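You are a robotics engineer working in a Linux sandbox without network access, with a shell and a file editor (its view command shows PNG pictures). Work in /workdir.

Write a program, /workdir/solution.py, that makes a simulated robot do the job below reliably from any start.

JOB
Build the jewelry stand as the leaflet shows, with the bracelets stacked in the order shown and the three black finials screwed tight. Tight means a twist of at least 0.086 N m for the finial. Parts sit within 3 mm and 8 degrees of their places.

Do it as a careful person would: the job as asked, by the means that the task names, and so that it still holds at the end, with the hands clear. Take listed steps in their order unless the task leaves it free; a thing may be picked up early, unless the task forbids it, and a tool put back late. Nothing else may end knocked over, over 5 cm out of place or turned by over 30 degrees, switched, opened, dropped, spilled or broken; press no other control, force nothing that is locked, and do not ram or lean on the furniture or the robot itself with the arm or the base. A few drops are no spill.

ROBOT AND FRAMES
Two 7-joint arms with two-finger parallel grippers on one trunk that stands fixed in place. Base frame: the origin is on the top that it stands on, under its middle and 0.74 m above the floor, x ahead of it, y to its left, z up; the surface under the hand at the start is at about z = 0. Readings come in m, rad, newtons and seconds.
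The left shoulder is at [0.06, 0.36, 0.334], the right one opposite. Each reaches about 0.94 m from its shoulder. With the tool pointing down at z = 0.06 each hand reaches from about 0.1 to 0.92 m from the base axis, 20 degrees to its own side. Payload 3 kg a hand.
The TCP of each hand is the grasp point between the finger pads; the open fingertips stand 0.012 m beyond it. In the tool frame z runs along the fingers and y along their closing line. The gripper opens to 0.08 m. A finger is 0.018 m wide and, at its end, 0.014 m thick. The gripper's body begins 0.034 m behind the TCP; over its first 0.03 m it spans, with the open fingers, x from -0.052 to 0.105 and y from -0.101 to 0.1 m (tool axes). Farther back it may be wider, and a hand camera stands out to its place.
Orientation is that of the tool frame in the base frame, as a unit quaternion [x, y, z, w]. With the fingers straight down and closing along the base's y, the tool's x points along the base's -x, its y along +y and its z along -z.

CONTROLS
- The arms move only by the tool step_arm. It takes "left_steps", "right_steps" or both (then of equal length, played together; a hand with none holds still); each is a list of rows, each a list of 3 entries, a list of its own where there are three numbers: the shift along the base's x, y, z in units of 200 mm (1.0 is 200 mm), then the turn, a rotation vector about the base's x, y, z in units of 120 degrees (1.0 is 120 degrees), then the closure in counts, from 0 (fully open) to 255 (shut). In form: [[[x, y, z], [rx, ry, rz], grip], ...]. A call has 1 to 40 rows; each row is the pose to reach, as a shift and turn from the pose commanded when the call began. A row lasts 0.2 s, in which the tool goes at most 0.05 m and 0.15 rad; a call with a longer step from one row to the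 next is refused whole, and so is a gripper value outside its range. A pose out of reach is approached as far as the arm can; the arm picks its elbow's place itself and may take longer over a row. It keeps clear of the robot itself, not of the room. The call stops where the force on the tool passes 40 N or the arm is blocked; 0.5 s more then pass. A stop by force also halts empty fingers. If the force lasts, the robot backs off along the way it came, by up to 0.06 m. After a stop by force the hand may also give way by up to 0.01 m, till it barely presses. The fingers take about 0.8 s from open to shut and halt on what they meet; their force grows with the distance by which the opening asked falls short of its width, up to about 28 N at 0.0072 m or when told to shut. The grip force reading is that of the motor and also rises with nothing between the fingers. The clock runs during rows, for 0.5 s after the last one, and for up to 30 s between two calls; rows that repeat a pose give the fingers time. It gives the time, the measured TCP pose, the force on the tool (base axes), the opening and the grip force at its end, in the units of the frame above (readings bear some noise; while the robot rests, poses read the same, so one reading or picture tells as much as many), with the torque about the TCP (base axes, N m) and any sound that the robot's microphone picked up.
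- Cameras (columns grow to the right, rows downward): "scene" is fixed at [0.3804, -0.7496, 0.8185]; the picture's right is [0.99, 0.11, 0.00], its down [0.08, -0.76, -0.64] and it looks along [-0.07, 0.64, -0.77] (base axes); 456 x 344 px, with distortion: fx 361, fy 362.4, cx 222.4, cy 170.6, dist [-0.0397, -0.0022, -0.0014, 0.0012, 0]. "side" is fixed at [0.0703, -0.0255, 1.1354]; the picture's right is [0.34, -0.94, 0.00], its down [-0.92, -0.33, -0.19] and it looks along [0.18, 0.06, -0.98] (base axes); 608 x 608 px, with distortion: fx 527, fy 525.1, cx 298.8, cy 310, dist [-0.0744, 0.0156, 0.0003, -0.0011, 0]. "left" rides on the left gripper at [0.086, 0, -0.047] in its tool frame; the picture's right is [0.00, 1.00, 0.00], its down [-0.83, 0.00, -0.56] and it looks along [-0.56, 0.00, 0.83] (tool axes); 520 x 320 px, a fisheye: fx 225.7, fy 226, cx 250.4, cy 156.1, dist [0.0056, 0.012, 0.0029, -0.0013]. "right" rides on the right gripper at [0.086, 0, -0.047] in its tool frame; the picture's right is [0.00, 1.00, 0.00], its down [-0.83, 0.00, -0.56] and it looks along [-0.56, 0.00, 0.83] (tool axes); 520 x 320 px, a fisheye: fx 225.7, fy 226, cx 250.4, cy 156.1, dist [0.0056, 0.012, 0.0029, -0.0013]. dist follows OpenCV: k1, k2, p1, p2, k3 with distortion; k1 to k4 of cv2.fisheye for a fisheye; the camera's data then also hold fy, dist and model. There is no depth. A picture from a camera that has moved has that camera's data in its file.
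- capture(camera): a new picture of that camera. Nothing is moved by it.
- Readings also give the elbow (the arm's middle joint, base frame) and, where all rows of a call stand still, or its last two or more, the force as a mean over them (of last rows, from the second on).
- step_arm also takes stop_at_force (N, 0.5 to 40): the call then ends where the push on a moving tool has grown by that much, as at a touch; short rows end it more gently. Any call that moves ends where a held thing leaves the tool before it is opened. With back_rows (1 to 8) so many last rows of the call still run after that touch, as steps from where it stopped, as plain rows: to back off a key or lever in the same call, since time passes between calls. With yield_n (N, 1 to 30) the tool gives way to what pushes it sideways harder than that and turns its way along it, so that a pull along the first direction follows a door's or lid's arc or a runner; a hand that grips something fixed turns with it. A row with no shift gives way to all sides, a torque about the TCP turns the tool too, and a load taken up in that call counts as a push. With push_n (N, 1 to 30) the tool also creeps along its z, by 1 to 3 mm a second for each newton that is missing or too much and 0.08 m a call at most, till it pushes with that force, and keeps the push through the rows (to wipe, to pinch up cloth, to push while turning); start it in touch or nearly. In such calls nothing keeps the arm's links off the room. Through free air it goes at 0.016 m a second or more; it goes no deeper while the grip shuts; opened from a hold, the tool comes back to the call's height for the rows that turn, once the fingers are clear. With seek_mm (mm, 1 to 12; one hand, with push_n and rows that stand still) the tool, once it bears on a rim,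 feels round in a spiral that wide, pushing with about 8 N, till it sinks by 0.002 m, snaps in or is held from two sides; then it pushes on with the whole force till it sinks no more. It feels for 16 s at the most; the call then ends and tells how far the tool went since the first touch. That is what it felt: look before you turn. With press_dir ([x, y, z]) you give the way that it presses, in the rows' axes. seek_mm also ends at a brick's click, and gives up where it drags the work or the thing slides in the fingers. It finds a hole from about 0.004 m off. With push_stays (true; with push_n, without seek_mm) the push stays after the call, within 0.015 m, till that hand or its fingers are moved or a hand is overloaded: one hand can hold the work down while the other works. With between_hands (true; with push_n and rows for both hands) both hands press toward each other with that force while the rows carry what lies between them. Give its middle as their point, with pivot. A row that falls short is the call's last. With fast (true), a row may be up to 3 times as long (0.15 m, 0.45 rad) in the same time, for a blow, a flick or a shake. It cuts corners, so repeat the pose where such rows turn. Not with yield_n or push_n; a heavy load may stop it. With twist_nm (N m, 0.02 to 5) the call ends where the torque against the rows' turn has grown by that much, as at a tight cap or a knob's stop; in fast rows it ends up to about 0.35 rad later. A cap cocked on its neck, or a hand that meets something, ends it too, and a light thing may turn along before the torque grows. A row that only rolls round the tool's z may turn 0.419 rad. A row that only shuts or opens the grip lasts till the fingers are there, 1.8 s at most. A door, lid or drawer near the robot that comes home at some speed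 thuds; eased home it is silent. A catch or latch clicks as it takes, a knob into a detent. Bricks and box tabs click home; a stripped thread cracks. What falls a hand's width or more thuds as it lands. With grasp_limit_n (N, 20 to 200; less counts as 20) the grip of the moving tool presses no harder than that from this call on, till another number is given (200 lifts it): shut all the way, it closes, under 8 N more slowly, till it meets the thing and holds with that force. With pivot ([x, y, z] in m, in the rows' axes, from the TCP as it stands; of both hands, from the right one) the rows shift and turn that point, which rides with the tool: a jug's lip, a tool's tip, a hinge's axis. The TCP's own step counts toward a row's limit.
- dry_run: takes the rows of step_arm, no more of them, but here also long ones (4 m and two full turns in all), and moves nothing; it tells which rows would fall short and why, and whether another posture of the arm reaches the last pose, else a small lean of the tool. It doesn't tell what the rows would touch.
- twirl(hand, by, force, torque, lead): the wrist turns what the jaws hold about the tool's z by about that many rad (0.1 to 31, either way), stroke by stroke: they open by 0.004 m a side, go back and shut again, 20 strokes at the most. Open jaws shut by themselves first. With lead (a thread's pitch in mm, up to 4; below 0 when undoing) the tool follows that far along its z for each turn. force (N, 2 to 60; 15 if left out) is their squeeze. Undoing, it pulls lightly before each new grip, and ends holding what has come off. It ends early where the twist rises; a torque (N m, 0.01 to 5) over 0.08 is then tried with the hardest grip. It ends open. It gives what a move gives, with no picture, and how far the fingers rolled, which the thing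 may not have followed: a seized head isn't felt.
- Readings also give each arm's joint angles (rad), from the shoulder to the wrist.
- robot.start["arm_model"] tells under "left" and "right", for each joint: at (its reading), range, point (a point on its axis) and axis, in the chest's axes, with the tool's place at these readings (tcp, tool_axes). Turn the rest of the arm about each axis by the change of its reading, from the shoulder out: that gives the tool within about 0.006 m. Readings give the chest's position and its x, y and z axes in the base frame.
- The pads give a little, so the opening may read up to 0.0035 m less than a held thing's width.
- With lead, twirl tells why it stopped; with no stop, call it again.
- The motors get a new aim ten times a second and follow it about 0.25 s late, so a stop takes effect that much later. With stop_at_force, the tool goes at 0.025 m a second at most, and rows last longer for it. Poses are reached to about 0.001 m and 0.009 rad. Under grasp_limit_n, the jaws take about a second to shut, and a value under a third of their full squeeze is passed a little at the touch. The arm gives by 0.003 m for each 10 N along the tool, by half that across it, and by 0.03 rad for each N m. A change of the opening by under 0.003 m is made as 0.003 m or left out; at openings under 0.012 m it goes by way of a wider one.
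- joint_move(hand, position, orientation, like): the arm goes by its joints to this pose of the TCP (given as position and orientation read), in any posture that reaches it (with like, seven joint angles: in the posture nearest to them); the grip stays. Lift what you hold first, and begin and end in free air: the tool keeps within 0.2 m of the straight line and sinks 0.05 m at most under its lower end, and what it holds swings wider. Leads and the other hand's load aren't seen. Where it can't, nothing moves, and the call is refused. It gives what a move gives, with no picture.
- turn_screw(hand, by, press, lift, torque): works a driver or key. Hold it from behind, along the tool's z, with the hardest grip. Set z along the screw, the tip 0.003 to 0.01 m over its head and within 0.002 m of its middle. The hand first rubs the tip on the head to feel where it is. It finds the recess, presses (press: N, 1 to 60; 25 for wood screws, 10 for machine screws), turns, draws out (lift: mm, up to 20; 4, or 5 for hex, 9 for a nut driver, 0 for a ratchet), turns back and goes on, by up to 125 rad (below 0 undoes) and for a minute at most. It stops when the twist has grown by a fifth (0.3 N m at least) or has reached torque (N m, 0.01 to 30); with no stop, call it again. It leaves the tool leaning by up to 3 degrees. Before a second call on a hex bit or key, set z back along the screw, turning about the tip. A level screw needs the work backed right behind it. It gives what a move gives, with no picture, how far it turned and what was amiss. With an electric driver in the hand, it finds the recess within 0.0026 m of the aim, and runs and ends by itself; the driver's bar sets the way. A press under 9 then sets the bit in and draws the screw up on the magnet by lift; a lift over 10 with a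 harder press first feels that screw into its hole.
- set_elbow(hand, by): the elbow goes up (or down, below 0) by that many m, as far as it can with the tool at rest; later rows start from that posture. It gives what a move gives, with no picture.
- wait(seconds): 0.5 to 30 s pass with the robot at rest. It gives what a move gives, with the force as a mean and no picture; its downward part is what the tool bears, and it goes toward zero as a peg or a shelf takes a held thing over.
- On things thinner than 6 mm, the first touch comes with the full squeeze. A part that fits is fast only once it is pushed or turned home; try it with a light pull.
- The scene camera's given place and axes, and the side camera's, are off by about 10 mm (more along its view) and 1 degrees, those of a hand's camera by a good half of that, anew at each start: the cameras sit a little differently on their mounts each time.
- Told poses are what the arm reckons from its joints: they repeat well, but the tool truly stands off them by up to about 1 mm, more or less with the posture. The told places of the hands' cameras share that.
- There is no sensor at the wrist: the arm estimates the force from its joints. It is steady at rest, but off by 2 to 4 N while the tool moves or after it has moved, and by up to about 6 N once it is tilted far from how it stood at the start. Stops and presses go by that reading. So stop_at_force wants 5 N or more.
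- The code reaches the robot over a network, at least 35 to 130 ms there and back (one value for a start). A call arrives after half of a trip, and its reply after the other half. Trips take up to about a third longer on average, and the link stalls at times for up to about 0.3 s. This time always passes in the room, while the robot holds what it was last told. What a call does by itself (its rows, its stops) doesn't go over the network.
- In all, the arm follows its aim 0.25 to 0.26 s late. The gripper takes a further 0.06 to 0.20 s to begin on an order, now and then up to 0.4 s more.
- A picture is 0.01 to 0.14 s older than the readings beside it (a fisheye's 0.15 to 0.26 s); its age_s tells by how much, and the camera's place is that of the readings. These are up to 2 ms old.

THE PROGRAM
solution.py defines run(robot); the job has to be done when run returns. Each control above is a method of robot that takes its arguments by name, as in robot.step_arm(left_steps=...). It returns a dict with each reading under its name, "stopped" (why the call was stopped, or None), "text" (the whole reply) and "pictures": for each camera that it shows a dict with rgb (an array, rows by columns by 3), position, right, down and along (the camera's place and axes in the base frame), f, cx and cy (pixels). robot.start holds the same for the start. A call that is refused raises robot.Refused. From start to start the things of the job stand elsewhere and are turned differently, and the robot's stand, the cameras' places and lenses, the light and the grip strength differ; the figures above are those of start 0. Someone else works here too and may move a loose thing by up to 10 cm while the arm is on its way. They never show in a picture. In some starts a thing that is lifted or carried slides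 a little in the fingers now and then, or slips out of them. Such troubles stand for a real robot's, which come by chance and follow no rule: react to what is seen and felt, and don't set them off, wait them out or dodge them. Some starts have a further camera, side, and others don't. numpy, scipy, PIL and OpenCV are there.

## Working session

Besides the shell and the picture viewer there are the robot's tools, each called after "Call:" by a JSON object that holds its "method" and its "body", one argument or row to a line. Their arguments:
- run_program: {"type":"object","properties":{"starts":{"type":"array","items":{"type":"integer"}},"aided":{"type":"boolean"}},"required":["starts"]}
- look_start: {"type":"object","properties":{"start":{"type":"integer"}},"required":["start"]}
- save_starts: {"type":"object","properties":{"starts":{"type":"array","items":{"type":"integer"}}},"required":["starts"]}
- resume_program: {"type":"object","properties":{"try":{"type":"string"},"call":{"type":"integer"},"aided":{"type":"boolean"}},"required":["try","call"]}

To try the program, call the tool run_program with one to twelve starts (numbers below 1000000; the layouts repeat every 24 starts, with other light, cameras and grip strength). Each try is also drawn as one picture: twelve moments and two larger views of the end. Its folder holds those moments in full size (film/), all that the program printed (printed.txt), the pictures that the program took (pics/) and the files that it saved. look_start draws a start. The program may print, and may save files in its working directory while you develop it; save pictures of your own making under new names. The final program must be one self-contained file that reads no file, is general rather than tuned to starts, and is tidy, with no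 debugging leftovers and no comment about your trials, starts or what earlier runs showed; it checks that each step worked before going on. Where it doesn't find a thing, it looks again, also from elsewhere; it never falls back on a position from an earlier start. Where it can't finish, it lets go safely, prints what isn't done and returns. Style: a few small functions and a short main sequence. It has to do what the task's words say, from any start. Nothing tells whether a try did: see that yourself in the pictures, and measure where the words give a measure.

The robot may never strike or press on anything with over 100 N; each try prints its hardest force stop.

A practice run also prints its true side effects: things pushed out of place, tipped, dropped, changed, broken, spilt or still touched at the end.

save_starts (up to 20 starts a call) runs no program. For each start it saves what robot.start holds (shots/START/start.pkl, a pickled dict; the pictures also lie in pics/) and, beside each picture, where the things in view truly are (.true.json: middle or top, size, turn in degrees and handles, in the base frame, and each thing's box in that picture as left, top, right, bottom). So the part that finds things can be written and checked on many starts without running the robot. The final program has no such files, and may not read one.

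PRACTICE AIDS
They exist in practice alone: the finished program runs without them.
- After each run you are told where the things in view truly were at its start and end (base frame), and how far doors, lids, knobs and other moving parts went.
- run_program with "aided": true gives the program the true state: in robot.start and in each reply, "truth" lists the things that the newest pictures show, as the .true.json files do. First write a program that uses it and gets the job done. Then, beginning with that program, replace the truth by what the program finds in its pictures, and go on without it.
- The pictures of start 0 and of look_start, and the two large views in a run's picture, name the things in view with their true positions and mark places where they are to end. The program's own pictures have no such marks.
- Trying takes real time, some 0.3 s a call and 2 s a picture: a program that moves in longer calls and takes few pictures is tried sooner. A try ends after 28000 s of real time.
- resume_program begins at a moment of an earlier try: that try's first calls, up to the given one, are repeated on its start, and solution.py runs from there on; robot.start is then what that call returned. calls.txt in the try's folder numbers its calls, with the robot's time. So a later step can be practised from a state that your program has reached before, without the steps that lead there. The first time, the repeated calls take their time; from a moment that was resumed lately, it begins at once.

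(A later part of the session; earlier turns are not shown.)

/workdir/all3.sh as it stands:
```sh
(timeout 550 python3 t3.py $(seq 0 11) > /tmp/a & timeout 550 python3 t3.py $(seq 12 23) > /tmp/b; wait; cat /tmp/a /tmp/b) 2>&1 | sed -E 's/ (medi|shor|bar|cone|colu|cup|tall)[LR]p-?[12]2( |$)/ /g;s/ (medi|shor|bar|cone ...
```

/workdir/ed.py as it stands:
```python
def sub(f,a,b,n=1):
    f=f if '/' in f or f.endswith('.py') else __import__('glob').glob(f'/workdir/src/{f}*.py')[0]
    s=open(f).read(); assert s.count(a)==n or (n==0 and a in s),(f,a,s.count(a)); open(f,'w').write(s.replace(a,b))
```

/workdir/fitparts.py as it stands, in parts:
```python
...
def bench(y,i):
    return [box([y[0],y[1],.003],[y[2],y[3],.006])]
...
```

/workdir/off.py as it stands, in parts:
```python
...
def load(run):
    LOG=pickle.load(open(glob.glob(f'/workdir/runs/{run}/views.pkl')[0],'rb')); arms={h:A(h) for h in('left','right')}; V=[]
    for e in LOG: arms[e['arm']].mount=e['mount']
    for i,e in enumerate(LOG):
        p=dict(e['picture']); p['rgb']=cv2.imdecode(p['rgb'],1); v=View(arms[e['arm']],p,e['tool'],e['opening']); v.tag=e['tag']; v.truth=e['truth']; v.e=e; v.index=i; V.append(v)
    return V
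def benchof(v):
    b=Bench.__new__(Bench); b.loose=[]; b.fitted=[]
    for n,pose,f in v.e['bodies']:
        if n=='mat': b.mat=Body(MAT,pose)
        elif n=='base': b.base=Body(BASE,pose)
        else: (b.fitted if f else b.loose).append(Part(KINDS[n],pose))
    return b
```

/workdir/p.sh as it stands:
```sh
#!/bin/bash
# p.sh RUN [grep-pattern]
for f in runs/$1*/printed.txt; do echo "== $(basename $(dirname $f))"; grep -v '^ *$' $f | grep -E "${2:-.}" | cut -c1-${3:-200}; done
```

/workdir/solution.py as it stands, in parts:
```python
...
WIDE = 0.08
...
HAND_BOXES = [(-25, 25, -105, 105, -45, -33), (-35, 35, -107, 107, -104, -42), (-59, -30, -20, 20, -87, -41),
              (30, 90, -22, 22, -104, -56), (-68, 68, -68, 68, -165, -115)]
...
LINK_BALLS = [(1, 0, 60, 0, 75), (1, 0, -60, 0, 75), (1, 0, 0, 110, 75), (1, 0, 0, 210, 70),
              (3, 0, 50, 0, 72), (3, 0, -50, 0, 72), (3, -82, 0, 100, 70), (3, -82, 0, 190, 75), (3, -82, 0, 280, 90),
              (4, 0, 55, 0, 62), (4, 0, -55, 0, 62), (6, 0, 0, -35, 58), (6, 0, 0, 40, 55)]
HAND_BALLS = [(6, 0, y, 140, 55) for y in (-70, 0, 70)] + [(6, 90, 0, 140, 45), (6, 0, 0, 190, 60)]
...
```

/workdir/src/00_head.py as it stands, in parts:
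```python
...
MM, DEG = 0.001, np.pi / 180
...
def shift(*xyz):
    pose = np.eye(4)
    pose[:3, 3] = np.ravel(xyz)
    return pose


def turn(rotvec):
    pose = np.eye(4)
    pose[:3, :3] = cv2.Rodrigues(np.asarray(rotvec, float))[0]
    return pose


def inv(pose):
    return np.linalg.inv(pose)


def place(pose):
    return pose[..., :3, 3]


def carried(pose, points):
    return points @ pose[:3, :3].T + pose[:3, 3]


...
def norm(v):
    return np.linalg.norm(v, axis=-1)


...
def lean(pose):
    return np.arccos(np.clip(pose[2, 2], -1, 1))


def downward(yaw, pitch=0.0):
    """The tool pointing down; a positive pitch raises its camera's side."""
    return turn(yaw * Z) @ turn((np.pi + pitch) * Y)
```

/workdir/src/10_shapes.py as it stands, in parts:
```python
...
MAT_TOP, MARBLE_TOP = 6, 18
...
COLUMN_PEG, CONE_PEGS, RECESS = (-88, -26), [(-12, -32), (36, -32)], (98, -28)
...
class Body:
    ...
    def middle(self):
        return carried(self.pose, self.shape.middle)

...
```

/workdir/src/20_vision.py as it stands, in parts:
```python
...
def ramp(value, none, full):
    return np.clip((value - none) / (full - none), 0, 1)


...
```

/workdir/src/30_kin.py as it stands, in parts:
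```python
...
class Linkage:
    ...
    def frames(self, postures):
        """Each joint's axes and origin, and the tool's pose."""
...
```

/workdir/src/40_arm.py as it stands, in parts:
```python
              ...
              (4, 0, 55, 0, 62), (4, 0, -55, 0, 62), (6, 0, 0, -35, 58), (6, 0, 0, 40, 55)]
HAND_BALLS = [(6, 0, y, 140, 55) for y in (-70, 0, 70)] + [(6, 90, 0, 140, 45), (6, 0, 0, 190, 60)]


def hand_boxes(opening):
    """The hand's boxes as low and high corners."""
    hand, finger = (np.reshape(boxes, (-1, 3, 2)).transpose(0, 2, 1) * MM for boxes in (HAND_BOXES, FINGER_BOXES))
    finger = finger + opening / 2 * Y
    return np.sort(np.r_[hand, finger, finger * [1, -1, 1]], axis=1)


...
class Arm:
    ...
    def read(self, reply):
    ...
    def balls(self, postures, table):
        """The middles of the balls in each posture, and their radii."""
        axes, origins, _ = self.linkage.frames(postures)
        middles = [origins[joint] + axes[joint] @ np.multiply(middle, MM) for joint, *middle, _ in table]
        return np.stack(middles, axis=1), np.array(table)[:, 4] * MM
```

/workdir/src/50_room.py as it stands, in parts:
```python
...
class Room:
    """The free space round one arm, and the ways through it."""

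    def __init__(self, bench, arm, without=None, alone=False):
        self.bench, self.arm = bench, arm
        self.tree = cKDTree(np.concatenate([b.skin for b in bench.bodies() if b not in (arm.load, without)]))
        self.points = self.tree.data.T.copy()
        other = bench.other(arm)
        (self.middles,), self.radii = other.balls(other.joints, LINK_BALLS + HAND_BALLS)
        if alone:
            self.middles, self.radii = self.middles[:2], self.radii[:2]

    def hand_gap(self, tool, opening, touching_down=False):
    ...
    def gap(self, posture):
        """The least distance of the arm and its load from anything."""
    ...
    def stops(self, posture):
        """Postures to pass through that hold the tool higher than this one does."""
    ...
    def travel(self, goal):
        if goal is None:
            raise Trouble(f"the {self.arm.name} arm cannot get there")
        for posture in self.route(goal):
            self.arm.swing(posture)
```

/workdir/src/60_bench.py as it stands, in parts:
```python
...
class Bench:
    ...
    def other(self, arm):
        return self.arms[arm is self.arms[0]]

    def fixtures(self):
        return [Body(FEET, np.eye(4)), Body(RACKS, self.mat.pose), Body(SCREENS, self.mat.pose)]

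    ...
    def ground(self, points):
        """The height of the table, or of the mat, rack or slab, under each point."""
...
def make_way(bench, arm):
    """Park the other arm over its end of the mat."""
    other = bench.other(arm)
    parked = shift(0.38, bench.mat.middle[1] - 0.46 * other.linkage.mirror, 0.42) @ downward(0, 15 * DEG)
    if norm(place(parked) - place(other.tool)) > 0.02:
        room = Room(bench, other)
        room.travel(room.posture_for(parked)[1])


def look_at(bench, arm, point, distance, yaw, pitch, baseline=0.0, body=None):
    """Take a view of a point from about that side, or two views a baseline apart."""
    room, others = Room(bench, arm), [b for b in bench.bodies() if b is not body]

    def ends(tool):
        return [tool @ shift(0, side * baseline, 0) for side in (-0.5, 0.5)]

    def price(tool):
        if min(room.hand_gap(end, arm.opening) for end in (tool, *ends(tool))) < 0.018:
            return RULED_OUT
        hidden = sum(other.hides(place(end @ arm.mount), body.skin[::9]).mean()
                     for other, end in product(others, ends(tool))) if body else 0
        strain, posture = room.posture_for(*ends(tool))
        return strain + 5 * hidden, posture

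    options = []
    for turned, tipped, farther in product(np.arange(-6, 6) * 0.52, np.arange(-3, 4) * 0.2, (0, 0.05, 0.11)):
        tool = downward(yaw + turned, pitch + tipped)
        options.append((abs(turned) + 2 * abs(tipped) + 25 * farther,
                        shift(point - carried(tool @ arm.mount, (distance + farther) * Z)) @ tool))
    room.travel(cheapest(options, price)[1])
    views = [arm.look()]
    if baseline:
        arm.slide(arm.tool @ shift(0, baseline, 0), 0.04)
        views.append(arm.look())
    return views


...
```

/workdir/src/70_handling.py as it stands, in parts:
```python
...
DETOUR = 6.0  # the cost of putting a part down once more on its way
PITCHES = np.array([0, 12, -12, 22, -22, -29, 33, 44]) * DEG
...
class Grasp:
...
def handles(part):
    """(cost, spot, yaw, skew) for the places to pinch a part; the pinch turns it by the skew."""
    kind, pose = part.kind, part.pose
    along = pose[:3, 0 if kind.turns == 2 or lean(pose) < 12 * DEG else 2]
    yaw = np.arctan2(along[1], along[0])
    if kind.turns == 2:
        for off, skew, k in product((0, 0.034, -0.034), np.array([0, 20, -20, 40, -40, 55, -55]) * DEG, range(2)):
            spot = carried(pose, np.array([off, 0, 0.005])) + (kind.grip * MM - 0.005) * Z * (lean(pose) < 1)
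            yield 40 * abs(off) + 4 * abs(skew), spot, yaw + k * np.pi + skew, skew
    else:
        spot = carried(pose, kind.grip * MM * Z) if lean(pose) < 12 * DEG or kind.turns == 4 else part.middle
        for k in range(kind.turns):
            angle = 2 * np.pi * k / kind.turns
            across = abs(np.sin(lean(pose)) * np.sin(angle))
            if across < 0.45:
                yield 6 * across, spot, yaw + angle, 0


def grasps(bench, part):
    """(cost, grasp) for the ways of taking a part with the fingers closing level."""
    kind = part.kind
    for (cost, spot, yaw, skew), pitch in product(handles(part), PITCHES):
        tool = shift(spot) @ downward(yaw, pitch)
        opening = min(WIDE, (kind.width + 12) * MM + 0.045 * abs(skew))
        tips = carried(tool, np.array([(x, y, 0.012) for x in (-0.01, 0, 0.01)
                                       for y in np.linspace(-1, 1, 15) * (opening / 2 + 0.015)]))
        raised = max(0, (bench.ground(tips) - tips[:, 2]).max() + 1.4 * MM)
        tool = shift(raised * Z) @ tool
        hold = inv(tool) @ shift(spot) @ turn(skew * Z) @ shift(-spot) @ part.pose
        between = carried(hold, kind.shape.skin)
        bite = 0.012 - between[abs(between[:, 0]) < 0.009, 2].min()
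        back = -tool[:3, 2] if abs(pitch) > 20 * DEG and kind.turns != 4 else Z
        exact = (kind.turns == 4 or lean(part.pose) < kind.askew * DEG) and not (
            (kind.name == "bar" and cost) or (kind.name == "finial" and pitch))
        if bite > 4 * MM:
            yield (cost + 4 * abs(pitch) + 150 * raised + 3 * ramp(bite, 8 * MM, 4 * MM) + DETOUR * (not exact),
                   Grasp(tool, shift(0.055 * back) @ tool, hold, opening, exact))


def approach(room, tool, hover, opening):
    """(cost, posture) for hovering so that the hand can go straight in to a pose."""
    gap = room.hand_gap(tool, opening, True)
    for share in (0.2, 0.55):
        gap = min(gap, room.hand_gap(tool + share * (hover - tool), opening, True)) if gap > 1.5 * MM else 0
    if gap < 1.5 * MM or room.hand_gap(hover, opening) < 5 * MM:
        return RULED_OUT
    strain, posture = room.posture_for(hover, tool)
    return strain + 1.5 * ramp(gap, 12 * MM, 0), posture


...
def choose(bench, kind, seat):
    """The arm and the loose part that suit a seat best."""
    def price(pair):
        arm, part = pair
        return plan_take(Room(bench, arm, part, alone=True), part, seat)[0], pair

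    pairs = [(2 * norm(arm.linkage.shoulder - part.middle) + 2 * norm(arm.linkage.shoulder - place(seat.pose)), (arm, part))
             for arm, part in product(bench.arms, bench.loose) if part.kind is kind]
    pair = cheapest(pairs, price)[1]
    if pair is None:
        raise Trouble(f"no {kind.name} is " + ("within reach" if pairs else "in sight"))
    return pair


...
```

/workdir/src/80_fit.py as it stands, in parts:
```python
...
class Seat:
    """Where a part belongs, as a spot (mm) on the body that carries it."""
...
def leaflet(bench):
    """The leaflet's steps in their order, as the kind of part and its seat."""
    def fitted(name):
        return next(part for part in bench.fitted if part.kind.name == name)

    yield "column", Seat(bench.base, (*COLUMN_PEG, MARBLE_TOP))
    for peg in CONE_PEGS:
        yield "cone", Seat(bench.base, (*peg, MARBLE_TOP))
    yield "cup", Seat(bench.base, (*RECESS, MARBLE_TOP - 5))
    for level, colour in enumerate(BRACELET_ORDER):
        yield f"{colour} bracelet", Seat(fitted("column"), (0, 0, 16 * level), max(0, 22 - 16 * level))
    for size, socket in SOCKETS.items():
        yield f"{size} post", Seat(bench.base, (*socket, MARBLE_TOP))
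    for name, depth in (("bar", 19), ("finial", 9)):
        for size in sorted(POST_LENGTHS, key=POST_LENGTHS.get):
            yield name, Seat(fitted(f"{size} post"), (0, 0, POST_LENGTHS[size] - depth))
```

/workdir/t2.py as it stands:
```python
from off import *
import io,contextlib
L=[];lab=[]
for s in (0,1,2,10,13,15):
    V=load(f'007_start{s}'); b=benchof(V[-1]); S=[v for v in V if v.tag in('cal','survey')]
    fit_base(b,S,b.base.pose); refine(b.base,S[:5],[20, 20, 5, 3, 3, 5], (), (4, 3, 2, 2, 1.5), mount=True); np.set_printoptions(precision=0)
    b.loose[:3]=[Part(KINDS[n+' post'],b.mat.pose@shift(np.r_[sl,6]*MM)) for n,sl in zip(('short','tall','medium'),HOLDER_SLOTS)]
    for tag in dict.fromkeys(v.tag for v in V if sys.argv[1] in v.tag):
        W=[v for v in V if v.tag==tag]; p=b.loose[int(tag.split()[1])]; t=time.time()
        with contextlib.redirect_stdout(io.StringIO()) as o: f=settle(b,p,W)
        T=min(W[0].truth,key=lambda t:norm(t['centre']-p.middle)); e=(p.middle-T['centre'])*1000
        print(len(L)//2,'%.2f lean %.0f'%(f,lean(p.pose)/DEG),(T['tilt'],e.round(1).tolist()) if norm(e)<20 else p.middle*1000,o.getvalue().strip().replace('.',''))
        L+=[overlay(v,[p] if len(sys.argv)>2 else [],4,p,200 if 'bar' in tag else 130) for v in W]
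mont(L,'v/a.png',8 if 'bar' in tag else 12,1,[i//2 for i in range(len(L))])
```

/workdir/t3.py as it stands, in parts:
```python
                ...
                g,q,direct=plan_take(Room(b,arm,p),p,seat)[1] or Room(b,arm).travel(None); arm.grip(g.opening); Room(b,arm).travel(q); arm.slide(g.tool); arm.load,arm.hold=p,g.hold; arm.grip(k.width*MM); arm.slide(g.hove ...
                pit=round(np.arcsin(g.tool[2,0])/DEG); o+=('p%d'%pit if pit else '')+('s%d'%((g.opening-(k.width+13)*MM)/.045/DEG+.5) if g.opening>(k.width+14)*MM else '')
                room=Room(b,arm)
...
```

View /workdir/v/a.png

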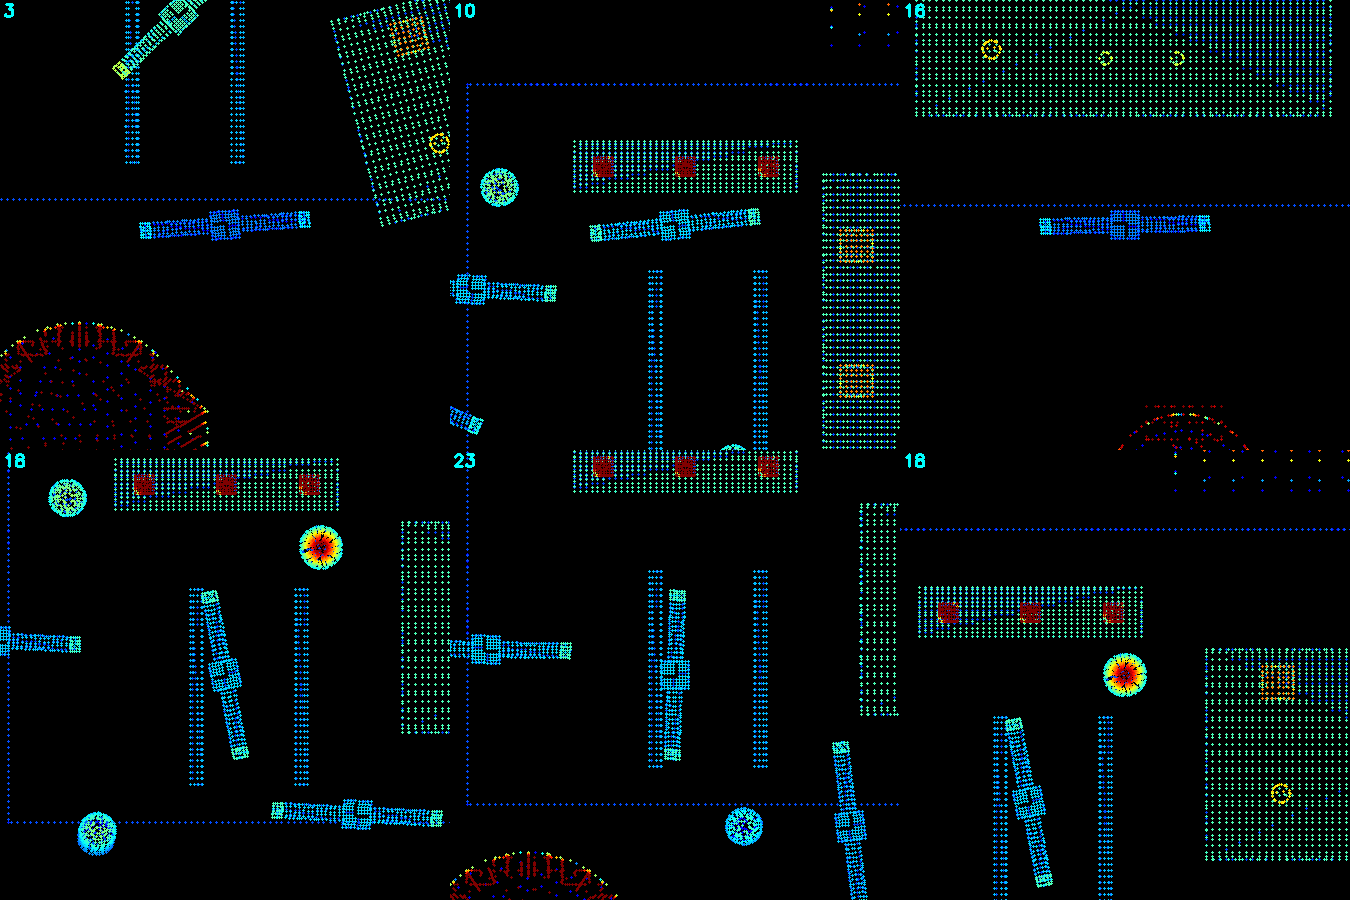

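```bash
cd /workdir && python3 - <<'E'
from ed import sub
s=open('src/70_handling.py').read(); i=s.index('def grasps('); j=s.index('def approach(')
s=s[:i]+'''def grasps(bench, part):
    """(cost, grasp) for the ways of taking a part with the fingers closing level."""
    kind, skin, palm = part.kind, part.skin, hand_boxes(WIDE)[:len(HAND_BOXES), :, None]
    for (cost, spot, yaw, skew), pitch in product(handles(part), PITCHES):
        tool = shift(spot) @ downward(yaw, pitch)
        x, y, _ = carried(inv(tool), skin).T
        sides = np.percentile(y[abs(x) < 0.012], [0, 100])
        tool, opening = tool @ shift(sides.mean() * Y), min(WIDE, np.ptp(sides) + 0.01)
        squeezed = shift(place(tool)) @ turn(skew * Z) @ shift(-place(tool)) @ part.pose
        tips = carried(tool, np.array([(x, y, 0.012) for x in (-0.01, 0, 0.01)
                                       for y in np.linspace(-1, 1, 19) * (opening / 2 + 0.016)]))
        raised = max(0, (bench.ground(tips) - tips[:, 2]).max() + 1.6 * MM)
        tool = shift(raised * Z) @ tool
        hold = inv(tool) @ squeezed
        held = carried(hold, kind.shape.skin)
        bite = 0.012 - held[abs(held[:, 0]) < 0.008, 2].min(initial=1)
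        back = -tool[:3, 2] if abs(pitch) > 20 * DEG and kind.turns != 4 else Z
        exact = (kind.turns == 4 or lean(part.pose) < kind.askew * DEG) and not (
            (kind.name == "bar" and cost) or (kind.name == "finial" and pitch))
        if bite > 5 * MM and not ((held > palm[:, 0]) & (held < palm[:, 1])).all(-1).any():
            yield (cost + 4 * abs(pitch) + 150 * raised + 3 * ramp(bite, 8 * MM, 5 * MM) + DETOUR * (not exact),
                   Grasp(tool, shift(0.055 * back) @ tool, hold, opening, exact))


'''+s[j:]
s=s.replace('(0, 0.034, -0.034)','(0, 0.026, -0.026, 0.05, -0.05)')
s=s.replace('''    pairs = [(2 * norm(arm.linkage.shoulder - part.middle) + 2 * norm(arm.linkage.shoulder - place(seat.pose)), (arm, part))
''','''    def stretch(arm, point):
        reach = norm((point - arm.linkage.shoulder)[:2])
        return 3 * reach + 40 * max(0, reach - 0.6)

    pairs = [(2 * stretch(arm, part.middle) + stretch(arm, place(seat.pose)), (arm, part))
''').replace('alone=True','parked=True')
open('src/70_handling.py','w').write(s)
sub('50','alone=False','parked=False')
sub('50','''other.balls(other.joints, LINK_BALLS + HAND_BALLS)
        if alone:
            self.middles, self.radii = self.middles[:2], self.radii[:2]
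''','''other.balls(bench.parking(other) if parked else other.joints, BALLS)
''')
sub('50','LINK_BALLS + HAND_BALLS','BALLS')
sub('40','''(6, 0, 0, 190, 60)]
''','''(6, 0, 0, 190, 60)]
BALLS = LINK_BALLS + HAND_BALLS
''')
sub('60','''    def fixtures(self):''','''    def parking(self, arm):
        """The posture in which an arm waits, high over its own end of the mat."""
        aside = np.clip(arm.linkage.mirror * self.mat.middle[1] - 0.11, -0.3, 0) / 0.35
        return np.array([aside, -0.8, 0, 2.3, 0, 1.5, 0])

    def fixtures(self):''')
s=open('src/60_bench.py').read(); i=s.index('    """Park the other'); j=s.index('def look_at')
s=s[:i]+'''    other = bench.other(arm)
    if abs(other.joints - bench.parking(other)).max() > 0.15:
        Room(bench, other).travel(bench.parking(other))


'''+s[j:]
open('src/60_bench.py','w').write(s)
sub('80','''    yield "column", Seat(bench.base, (*COLUMN_PEG, MARBLE_TOP))
    for peg in CONE_PEGS:
        yield "cone", Seat(bench.base, (*peg, MARBLE_TOP))
    yield "cup", Seat(bench.base, (*RECESS, MARBLE_TOP - 5))
''','''    for peg in CONE_PEGS:
        yield "cone", Seat(bench.base, (*peg, MARBLE_TOP))
    yield "column", Seat(bench.base, (*COLUMN_PEG, MARBLE_TOP))
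    yield "cup", Seat(bench.base, (*RECESS, MARBLE_TOP - 5))
''')
sub('t3.py',"+('s%d'%((g.opening-(k.width+13)*MM)/.045/DEG+.5) if g.opening>(k.width+14)*MM else '')","+('o%d'%(g.hold[0,3]*1000) if k.name=='bar' and abs(g.hold[0,3])>.012 else '')+('w%d'%(g.opening*1000) if g.opening>(k.width+14)*MM else '')")
E
bash all3.sh
```

```text
0 sim 303 cpu 28 coneLp-29 yellRp44[395,-369 l0] tealRp44 barLp22o21[275,-289 l90] finiR[375,-429 l0] finiLp44[395,330 l0]
1 sim 294 cpu 30 red Rp-12[435,-390 l0] yellRp-29[375,-309 l0] tealRp33 barLo-47w33[255,-309 l0]p12 barLp44w55[455,429 l89] finiLp12[395,330 l0]
2 sim 274 cpu 28 coneLp-29 yellRp22[375,-289 l0] tealRp22 barLp44[375,429 l89] finiR[375,-429 l0]
3 sim 266 cpu 28 red Rp-12[416,-210 l0] tealRp33 barRo50[395,-329 l0]
4 sim 277 cpu 26 coneLp-29 tealRp44 barLp33 barLo-49[255,-209 l0] finiLp-29[275,-170 l0]
5 sim 286 cpu 30 red Rp-12[435,-390 l0] tealRp33 barLp44 barLp-29[255,-309 l22] finiLp-12[255,-269 l0]
6 sim 301 cpu 34 yellRp44[345,-160 l0] tealRp22 barLp22 barLo-49[285,-179 l0] finiL[405,200 l0][405,200 l0][405,200 l0] finiLp-29[405,-239 l0]
7 sim 282 cpu 28 coneLp-29 !!the left arm has no clear way [376.1 180.5  83.1] load True gap 30.0 yellRp44[375,-300 l0] tealRp-29 barLp12[295,-259 l89] barLw39[275,-259 l0]
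8 sim 289 cpu 52 coluLp33 cupL[365,-19 l0][365,-19 l0][365,-19 l0] red L[345,-39 l0][345,-39 l0][345,-39 l0] yellL[225,-39 l0][225,-39 l0][225,-39 l0] tealLp33 barLp44o-12
9 sim 253 cpu 27 yellRp22[375,-289 l0] tealRp44 barLo-47w33 !!the left arm has no clear way [252.6  26.5  70. ] load True gap 0.5 finiLp44[395,330 l0]
10 sim 278 cpu 24 yellRp33[380,-463 l0] tealRp33 barLp44w37[260,-223 l0] barLo42w42[260,-223 l0] finiRp22[380,-363 l0]
11 sim 236 cpu 22 yellRp33[395,-340 l0] tealRp22 
12 sim 283 cpu 29 red Rp22[395,-370 l0] yellRp22[375,-310 l0] tealRp44 barRw44[435,-409 l16]p12 finiR[375,-429 l14]
13 sim 249 cpu 29 yellRp-29[375,-290 l0] barL !!the left arm has no clear way [306. 290.  23.] load False gap 28.0 barLp33o14[275,-209 l36] finiLp12[375,430 l0]
14 sim 226 cpu 27 tealRp33 barL !!the left arm has no clear way [306. 290.  23.] load False gap 29.9 barLp44[255,-209 l15]
15 sim 315 cpu 34 red Rp12[395,-370 l0] yellRp-29[375,-290 l0] tealRp44 barR[415,-429 l26] barLp22w44[295,-289 l0] finiLp-29[275,-269 l0] finiLp-12[455,330 l34]
16 sim 271 cpu 23 tealRp44 barLp44[278,-219 l90] barLo49[258,-219 l0] finiLp22[378,420 l6]
17 sim 253 cpu 26 tealRp-22 barLp-22 finiLp44[375,430 l0]
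18 sim 285 cpu 35 coluLp12 tealLp12 barLo49[255,-109 l0] barLp44w42[255,-109 l0] finiLp44[335,529 l0]
19 sim 296 cpu 27 yellRp44[375,-300 l0] tealRp44 barLp33 barL[275,-259 l0] barRo25[415,-360 l0] finiLp22[395,380 l0] finiLp44[395,380 l0]
20 sim 258 cpu 31 coneL !!the left arm has no clear way [402. 371.  35.] load False gap 12.8 tealLp12 barLp-29 finiLp-12[255,-69 l0] finiLp44[335,529 l0]
21 sim 272 cpu 27 tealLp12 barLp33 barL[255,-129 l21] finiLp12[355,529 l0]
22 sim 255 cpu 25 yellRp-22[375,-289 l0] tealRp33 barLp44 finiLp-22[255,-269 l0]
23 sim 285 cpu 27 tealRp44 barLp44 barLp-29o-31[265,-260 l0] finiRp-12[405,-319 l0] finiRp-12[405,-319 l0]
```

```bash
cd /workdir && cat > t1.py <<'E'
from fake import *
_r=Room.route
def why(s,a,b):
    c=place(s.arm.linkage.frames(np.linspace(a,b,21))[2]); e=c[[0,-1]]
    return '%d/%d/%d'%((e[:,2].min()-c[:,2].min())*1000,norm(c-np.linspace(*e,21)).max()*1000,1000*min(s.gap(q) for q in np.linspace(a,b,21)))
def route(s,g):
    try: return _r(s,g)
    except Trouble:
        np.set_printoptions(precision=2); q=s.arm.joints
        print(q,g,'%.3f %.3f'%(s.gap(q),s.gap(g)),file=sys.stderr)
        for x in(q,g): print(*[why(s,x,y) for y in s.stops(x)],file=sys.stderr)
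        raise
Room.route=route
exec(open('t3.py').read())
E
python3 t1.py 7 13 20 | cut -c1-10
```

```text
7 sim 282 
13 sim 249
20 sim 258[ 1.6   0.39 -0.6   2.89  0.91 -0.34  0.39] [ 1.03  0.43  0.04  2.15 -0.29  1.04 -3.43] 0.030 0.024
0/27/30 2/26/0 2/59/0 2/59/0 0/70/3 6/162/6 5/218/8 6/153/12 5/202/4
0/0/24 0/2/24 0/8/14 0/6/10 0/6/24 0/8/24 0/15/24 0/14/21 0/19/24 0/23/24 0/26/24 0/91/24 0/117/24 0/47/24 0/69/24
[ 0.82  0.2   0.09  2.18 -0.18  0.94 -0.54] [ 0.23 -0.07  0.21  2.98 -0.73  0.51 -0.45] 0.028 0.010
0/1/28 0/2/28 0/9/28 0/7/28 0/6/28 0/8/28 0/17/28 0/12/28 0/21/28 0/25/28 0/45/28 0/23/28 0/69/28 0/86/28 0/28/28 0/44/28
0/22/1 0/19/0 0/19/0 0/51/0 0/46/0 0/44/0 0/73/2 0/64/5 0/101/2 0/70/0 0/107/0
[ 0.65  0.08  0.03  2.71 -0.07  0.73 -0.05] [ 0.04  0.05 -0.18  3.   -0.36 -0.12 -2.94] 0.013 0.008
0/1/12 0/2/12 0/4/12 0/8/12 0/10/12 0/14/12 0/21/12 0/28/12 0/29/12 0/33/12 0/36/12 0/64/8 0/101/12 0/45/12 0/80/12
0/11/0 0/15/0 0/18/0 0/24/0 0/42/0 0/43/0 0/48/0 0/58/0 0/76/0 0/119/0 0/95/0 0/142/0
```

```bash
cd /workdir && wc -l src/*.py && cat src/00_head.py src/10_shapes.py src/15_kinds.py
```

```text
   81 src/00_head.py
  148 src/10_shapes.py
   26 src/15_kinds.py
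  178 src/20_vision.py
   70 src/30_kin.py
   88 src/40_arm.py
  132 src/50_room.py
  209 src/60_bench.py
  160 src/70_handling.py
   36 src/80_fit.py
 1128 total
"""Builds the jewelry stand as its leaflet shows, guided by the two hand cameras."""
from dataclasses import dataclass, field
from itertools import product

import cv2
import numpy as np
from scipy.optimize import linear_sum_assignment
from scipy.sparse.csgraph import dijkstra
from scipy.spatial import ConvexHull, cKDTree
from scipy.spatial.transform import Rotation

MM, DEG = 0.001, np.pi / 180
X, Y, Z = np.eye(3)


class Trouble(Exception):
    """A step did not work out."""


# ------------------------------------------------------------------ poses (4 x 4 matrices)

def shift(*xyz):
    pose = np.eye(4)
    pose[:3, 3] = np.ravel(xyz)
    return pose


def turn(rotvec):
    pose = np.eye(4)
    pose[:3, :3] = cv2.Rodrigues(np.asarray(rotvec, float))[0]
    return pose


def inv(pose):
    return np.linalg.inv(pose)


def place(pose):
    return pose[..., :3, 3]


def carried(pose, points):
    return points @ pose[:3, :3].T + pose[:3, 3]


def turn_between(a, b):
    return Rotation.from_matrix(b[:3, :3] @ a[:3, :3].T).as_rotvec()


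def nudged(pose, step):
    """The pose shifted by step[:3] and turned about its own origin by step[3:]."""
    out = turn(step[3:]) @ pose
    out[:3, 3] = place(pose) + step[:3]
    return out


def step_between(a, b):
    return np.r_[place(b) - place(a), turn_between(a, b)]


def norm(v):
    return np.linalg.norm(v, axis=-1)


def unit(v):
    return v / (norm(v)[..., None] + 1e-12)


def heading(pose):
    return np.arctan2(pose[1, 0], pose[0, 0])


def lean(pose):
    return np.arccos(np.clip(pose[2, 2], -1, 1))


def downward(yaw, pitch=0.0):
    """The tool pointing down; a positive pitch raises its camera's side."""
    return turn(yaw * Z) @ turn((np.pi + pitch) * Y)


# ------------------------------------------------------------------ shapes (drawn in mm)

class Solid:
    """A convex piece: its faces, points along its edges and points on its skin."""

    def __init__(self, corners, step):
        corners = np.asarray(corners, float) * MM
        hull = ConvexHull(corners)
        normals, edges, skin = hull.equations[:, :3], [], []
        for face, triangle in enumerate(hull.simplices):
            for k, neighbour in enumerate(hull.neighbors[face]):
                if neighbour > face and normals[face] @ normals[neighbour] < 0.99999:
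                    a, b = corners[np.delete(triangle, k)]
                    count = max(1, int(norm(b - a) / step))
                    edges += [[a + (b - a) * (i + 0.5) / count, b - a, normals[face], normals[neighbour]]
                              for i in range(count)]
            count = int(norm(np.ptp(corners[triangle], axis=0)) / (2 * step)) + 1
            mix = [(i, j, count - i - j) for i in range(count + 1) for j in range(count + 1 - i)]
            skin.append(np.array(mix) / count @ corners[triangle])
        skin = np.concatenate([corners] + skin)
        self.skin = skin[np.unique((skin / (1.5 * step)).round(), axis=0, return_index=True)[1]]
        self.faces = hull.equations[np.unique(hull.equations.round(6), axis=0, return_index=True)[1]]
        self.edges, self.middle = np.array(edges), corners.mean(0)
        self.radius, self.bounds = norm(corners - self.middle).max(), (corners.min(0), corners.max(0))

    def hides(self, eye, points, beyond=1.0):
        """Which rays from the eye, drawn out by the factor beyond, pass through the piece."""
        hit = norm(np.cross(unit(points - eye), self.middle - eye)) < self.radius
        slopes = (points[hit] - eye) @ self.faces[:, :3].T + 1e-12
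        meets = -(self.faces[:, :3] @ eye + self.faces[:, 3] + 0.1 * MM) / slopes
        hit[hit] = (np.where(slopes < 0, meets, 0).max(1)
                    < np.where(slopes > 0, meets, beyond).min(1, initial=beyond))
        return hit


class Shape:
    """Convex pieces of one colour, and the rims of holes in them."""

    def __init__(self, colour, pieces, rims=(), step=1.5):
        self.colour = colour
        self.solids = [Solid(piece, step * MM) for piece in pieces]
        self.edges = np.concatenate([s.edges for s in self.solids + [Solid(r, step * MM) for r in rims]])
        self.skin = np.concatenate([s.skin for s in self.solids])
        self.middle = (self.skin.min(0) + self.skin.max(0)) / 2
        self.radius = norm(self.skin - self.middle).max()

    def hides(self, eye, points, beyond=1.0):
        hit = norm(np.cross(unit(points - eye), self.middle - eye)) < self.radius
        if hit.any():
            hit[hit] = np.any([s.hides(eye, points[hit], beyond) for s in self.solids], axis=0)
        return hit

    def edges_seen(self, eye, outline_only):
        """Points on the edges that show from the eye, with the directions along and out of them."""
        points, along, left, right = self.edges.transpose(1, 0, 2)
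        facing = [((eye - points) * normal).sum(1) > 0 for normal in (left, right)]
        crease = facing[0] & facing[1] & ((left * right).sum(1) < 0.5)
        shown = (facing[0] != facing[1]) | (crease & (not outline_only))
        points, along = points[shown], along[shown]
        out = unit(np.cross(along, points - eye))
        out *= np.where((out * (left + right)[shown]).sum(1) < 0, -1, 1)[:, None]
        hidden = self.hides(eye, points + 0.5 * MM * out, 9.0) if outline_only else self.hides(eye, points)
        return points[~hidden], along[~hidden], out[~hidden]


def block(length, width, low, high, x=0, y=0):
    return list(product((x - length / 2, x + length / 2), (y - width / 2, y + width / 2), (low, high)))


def lathed(profile, x=0, y=0, angles=np.arange(32) * np.pi / 16):
    return [(x + r * np.cos(a), y + r * np.sin(a), z) for r, z in profile for a in angles]


def square_rim(width, z, x=0, y=0):
    return block(width, width, z, z + 0.02, x, y)


def round_rim(radius, z, x=0, y=0):
    return lathed([(radius, z), (radius, z + 0.02)], x, y)


def bracelet_shape(colour):
    section = [(31, 0), (38.2, 0), (38.2, 16), (31, 16)]
    return Shape(colour, [lathed(section, angles=np.array([k, k + 1]) * np.pi / 16) for k in range(32)], step=3)


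def post_shape(length):
    return Shape("brass", [block(12, 12, 0, length - 19), block(8, 8, length - 19, length - 9.5),
                           lathed([(2.6, length - 9.5), (2.6, length)], angles=np.arange(12) * np.pi / 6)])


ROUND = 24
MAT_TOP, MARBLE_TOP = 6, 18
SOCKETS = {"tall": (-90, 48), "medium": (0, 48), "short": (90, 48)}
POST_LENGTHS = {"tall": 209, "medium": 169, "short": 129}
COLUMN_PEG, CONE_PEGS, RECESS = (-88, -26), [(-12, -32), (36, -32)], (98, -28)
BRACELET_ORDER = ["red", "yellow", "teal"]
HOLDER_SLOTS = [(85, 200), (85, 255), (85, 310)]

SLAB = Shape("marble", [block(276, 140, 0, MARBLE_TOP)], step=4)
FITTINGS = ([block(21, 21, MARBLE_TOP, 40, *at) for at in SOCKETS.values()]
            + [lathed([(6, MARBLE_TOP), (6, 34.5)], *COLUMN_PEG)]
            + [lathed([(4, MARBLE_TOP), (4, 28)], *at) for at in CONE_PEGS])
BASE = Shape("marble", [block(276, 140, 0, MARBLE_TOP)] + FITTINGS, step=2.5,
             rims=[square_rim(13, 40, *at) for at in SOCKETS.values()] + [round_rim(28.3, MARBLE_TOP, *RECESS)])
COLUMN = Shape("purple", [lathed([(27, 0), (27, 61), (25.3, 66), (21.5, 70), (15, 72)])], step=3)
CONE = Shape("pink", [lathed([(14, 0), (14, 14), (3.8, 56), (2, 58)])])
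CUP = Shape("brass", [lathed([(27, 0), (27, 18)])], [round_rim(23.2, 18)], step=2.5)
BRACELETS = {colour: bracelet_shape(colour) for colour in BRACELET_ORDER}
POSTS = {size: post_shape(length) for size, length in POST_LENGTHS.items()}
BAR = Shape("brass", [block(18, 18, 0, 10)] + [block(47, 9.4, 0, 10, x) for x in (-32.5, 32.5)]
            + [block(6, 9.4, 10, 18, x) for x in (-53, 53)], [square_rim(9.4, 10)])
FINIAL = Shape("black", [lathed([(11.9, 0), (11.9, 13.5), (10, 18.5), (6.8, 21.5), (3.5, 23)])])

# The work place, drawn from the middle of the mat: post holder, two rails, leaflet and side wall.
MAT = Shape("mat", [block(280, 800, 0, MAT_TOP)], step=4)
RACKS = Shape("wood", [block(33, 148, MAT_TOP, 24, 85, 255)]
              + [block(130, 8, MAT_TOP, 14, -50, y) for y in (205, 275)], step=2)
SCREENS = Shape("paper", [[(x, y, z) for x, z in ((166, 0), (314, 265), (330, 0)) for y in (-264, 158)],
                          block(1000, 10, 0, 900, -100, 650)], step=12)

# The robot's fixed parts: the feet of its arms and the camera mast between them.
FEET = Shape("robot", [lathed([(74, 0), (74, 30), (58, 140), (58, 260)], 60, y)
                       + block(170, 170, 0, 30, -10, y) for y in (-360, 360)]
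             + [lathed([(50, 0), (50, 60)], 30), block(130, 50, 60, 130, 20),
                block(60, 60, 130, 131, 0) + block(60, 60, 900, 901, -250)], step=6)
FINGER = Shape("robot", [block(21, 17, -7, 13.5, 0, 7), block(21, 12, -8, -7, 0, 10) + block(24, 25, -36, -20, 0, 15)])
PALM = Shape("robot", [block(50, 210, -35, -33) + block(66, 210, -100, -60)], step=10)


@dataclass(eq=False)
class Body:
    shape: Shape
    pose: np.ndarray

    @property
    def middle(self):
        return carried(self.pose, self.shape.middle)

    @property
    def skin(self):
        return carried(self.pose, self.shape.skin)

    def hides(self, eye, points):
        back = inv(self.pose)
        return self.shape.hides(carried(back, eye), carried(back, points))


@dataclass(eq=False)
class Kind:
    """A sort of part. Heights are in mm over its foot."""
    name: str
    shape: Shape
    count: int
    width: float  # between the pads
    grip: float  # height at which it is held
    entry: float  # height over its seat at which it first meets it
    turns: int = ROUND  # the ways round in which it fits its seat
    askew: float = 12  # degrees that it may lean when taken and still be fitted straight away


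KINDS = {kind.name: kind for kind in [
    Kind("column", COLUMN, 1, 54, 46, 17), Kind("cone", CONE, 2, 28, 25.5, 10), Kind("cup", CUP, 1, 54, 19.5, 6),
    *(Kind(f"{colour} bracelet", BRACELETS[colour], 1, 76.4, 19, 72) for colour in BRACELET_ORDER),
    *(Kind(f"{size} post", POSTS[size], 1, 12, length - 30, 22, 4) for size, length in POST_LENGTHS.items()),
    Kind("bar", BAR, 3, 18, 13.5, 19, 2, askew=0.5), Kind("finial", FINIAL, 3, 23.8, 19.5, 9, askew=0.5)]}


class Part(Body):
    def __init__(self, kind, pose):
        super().__init__(kind.shape, pose)
        self.kind = kind
```

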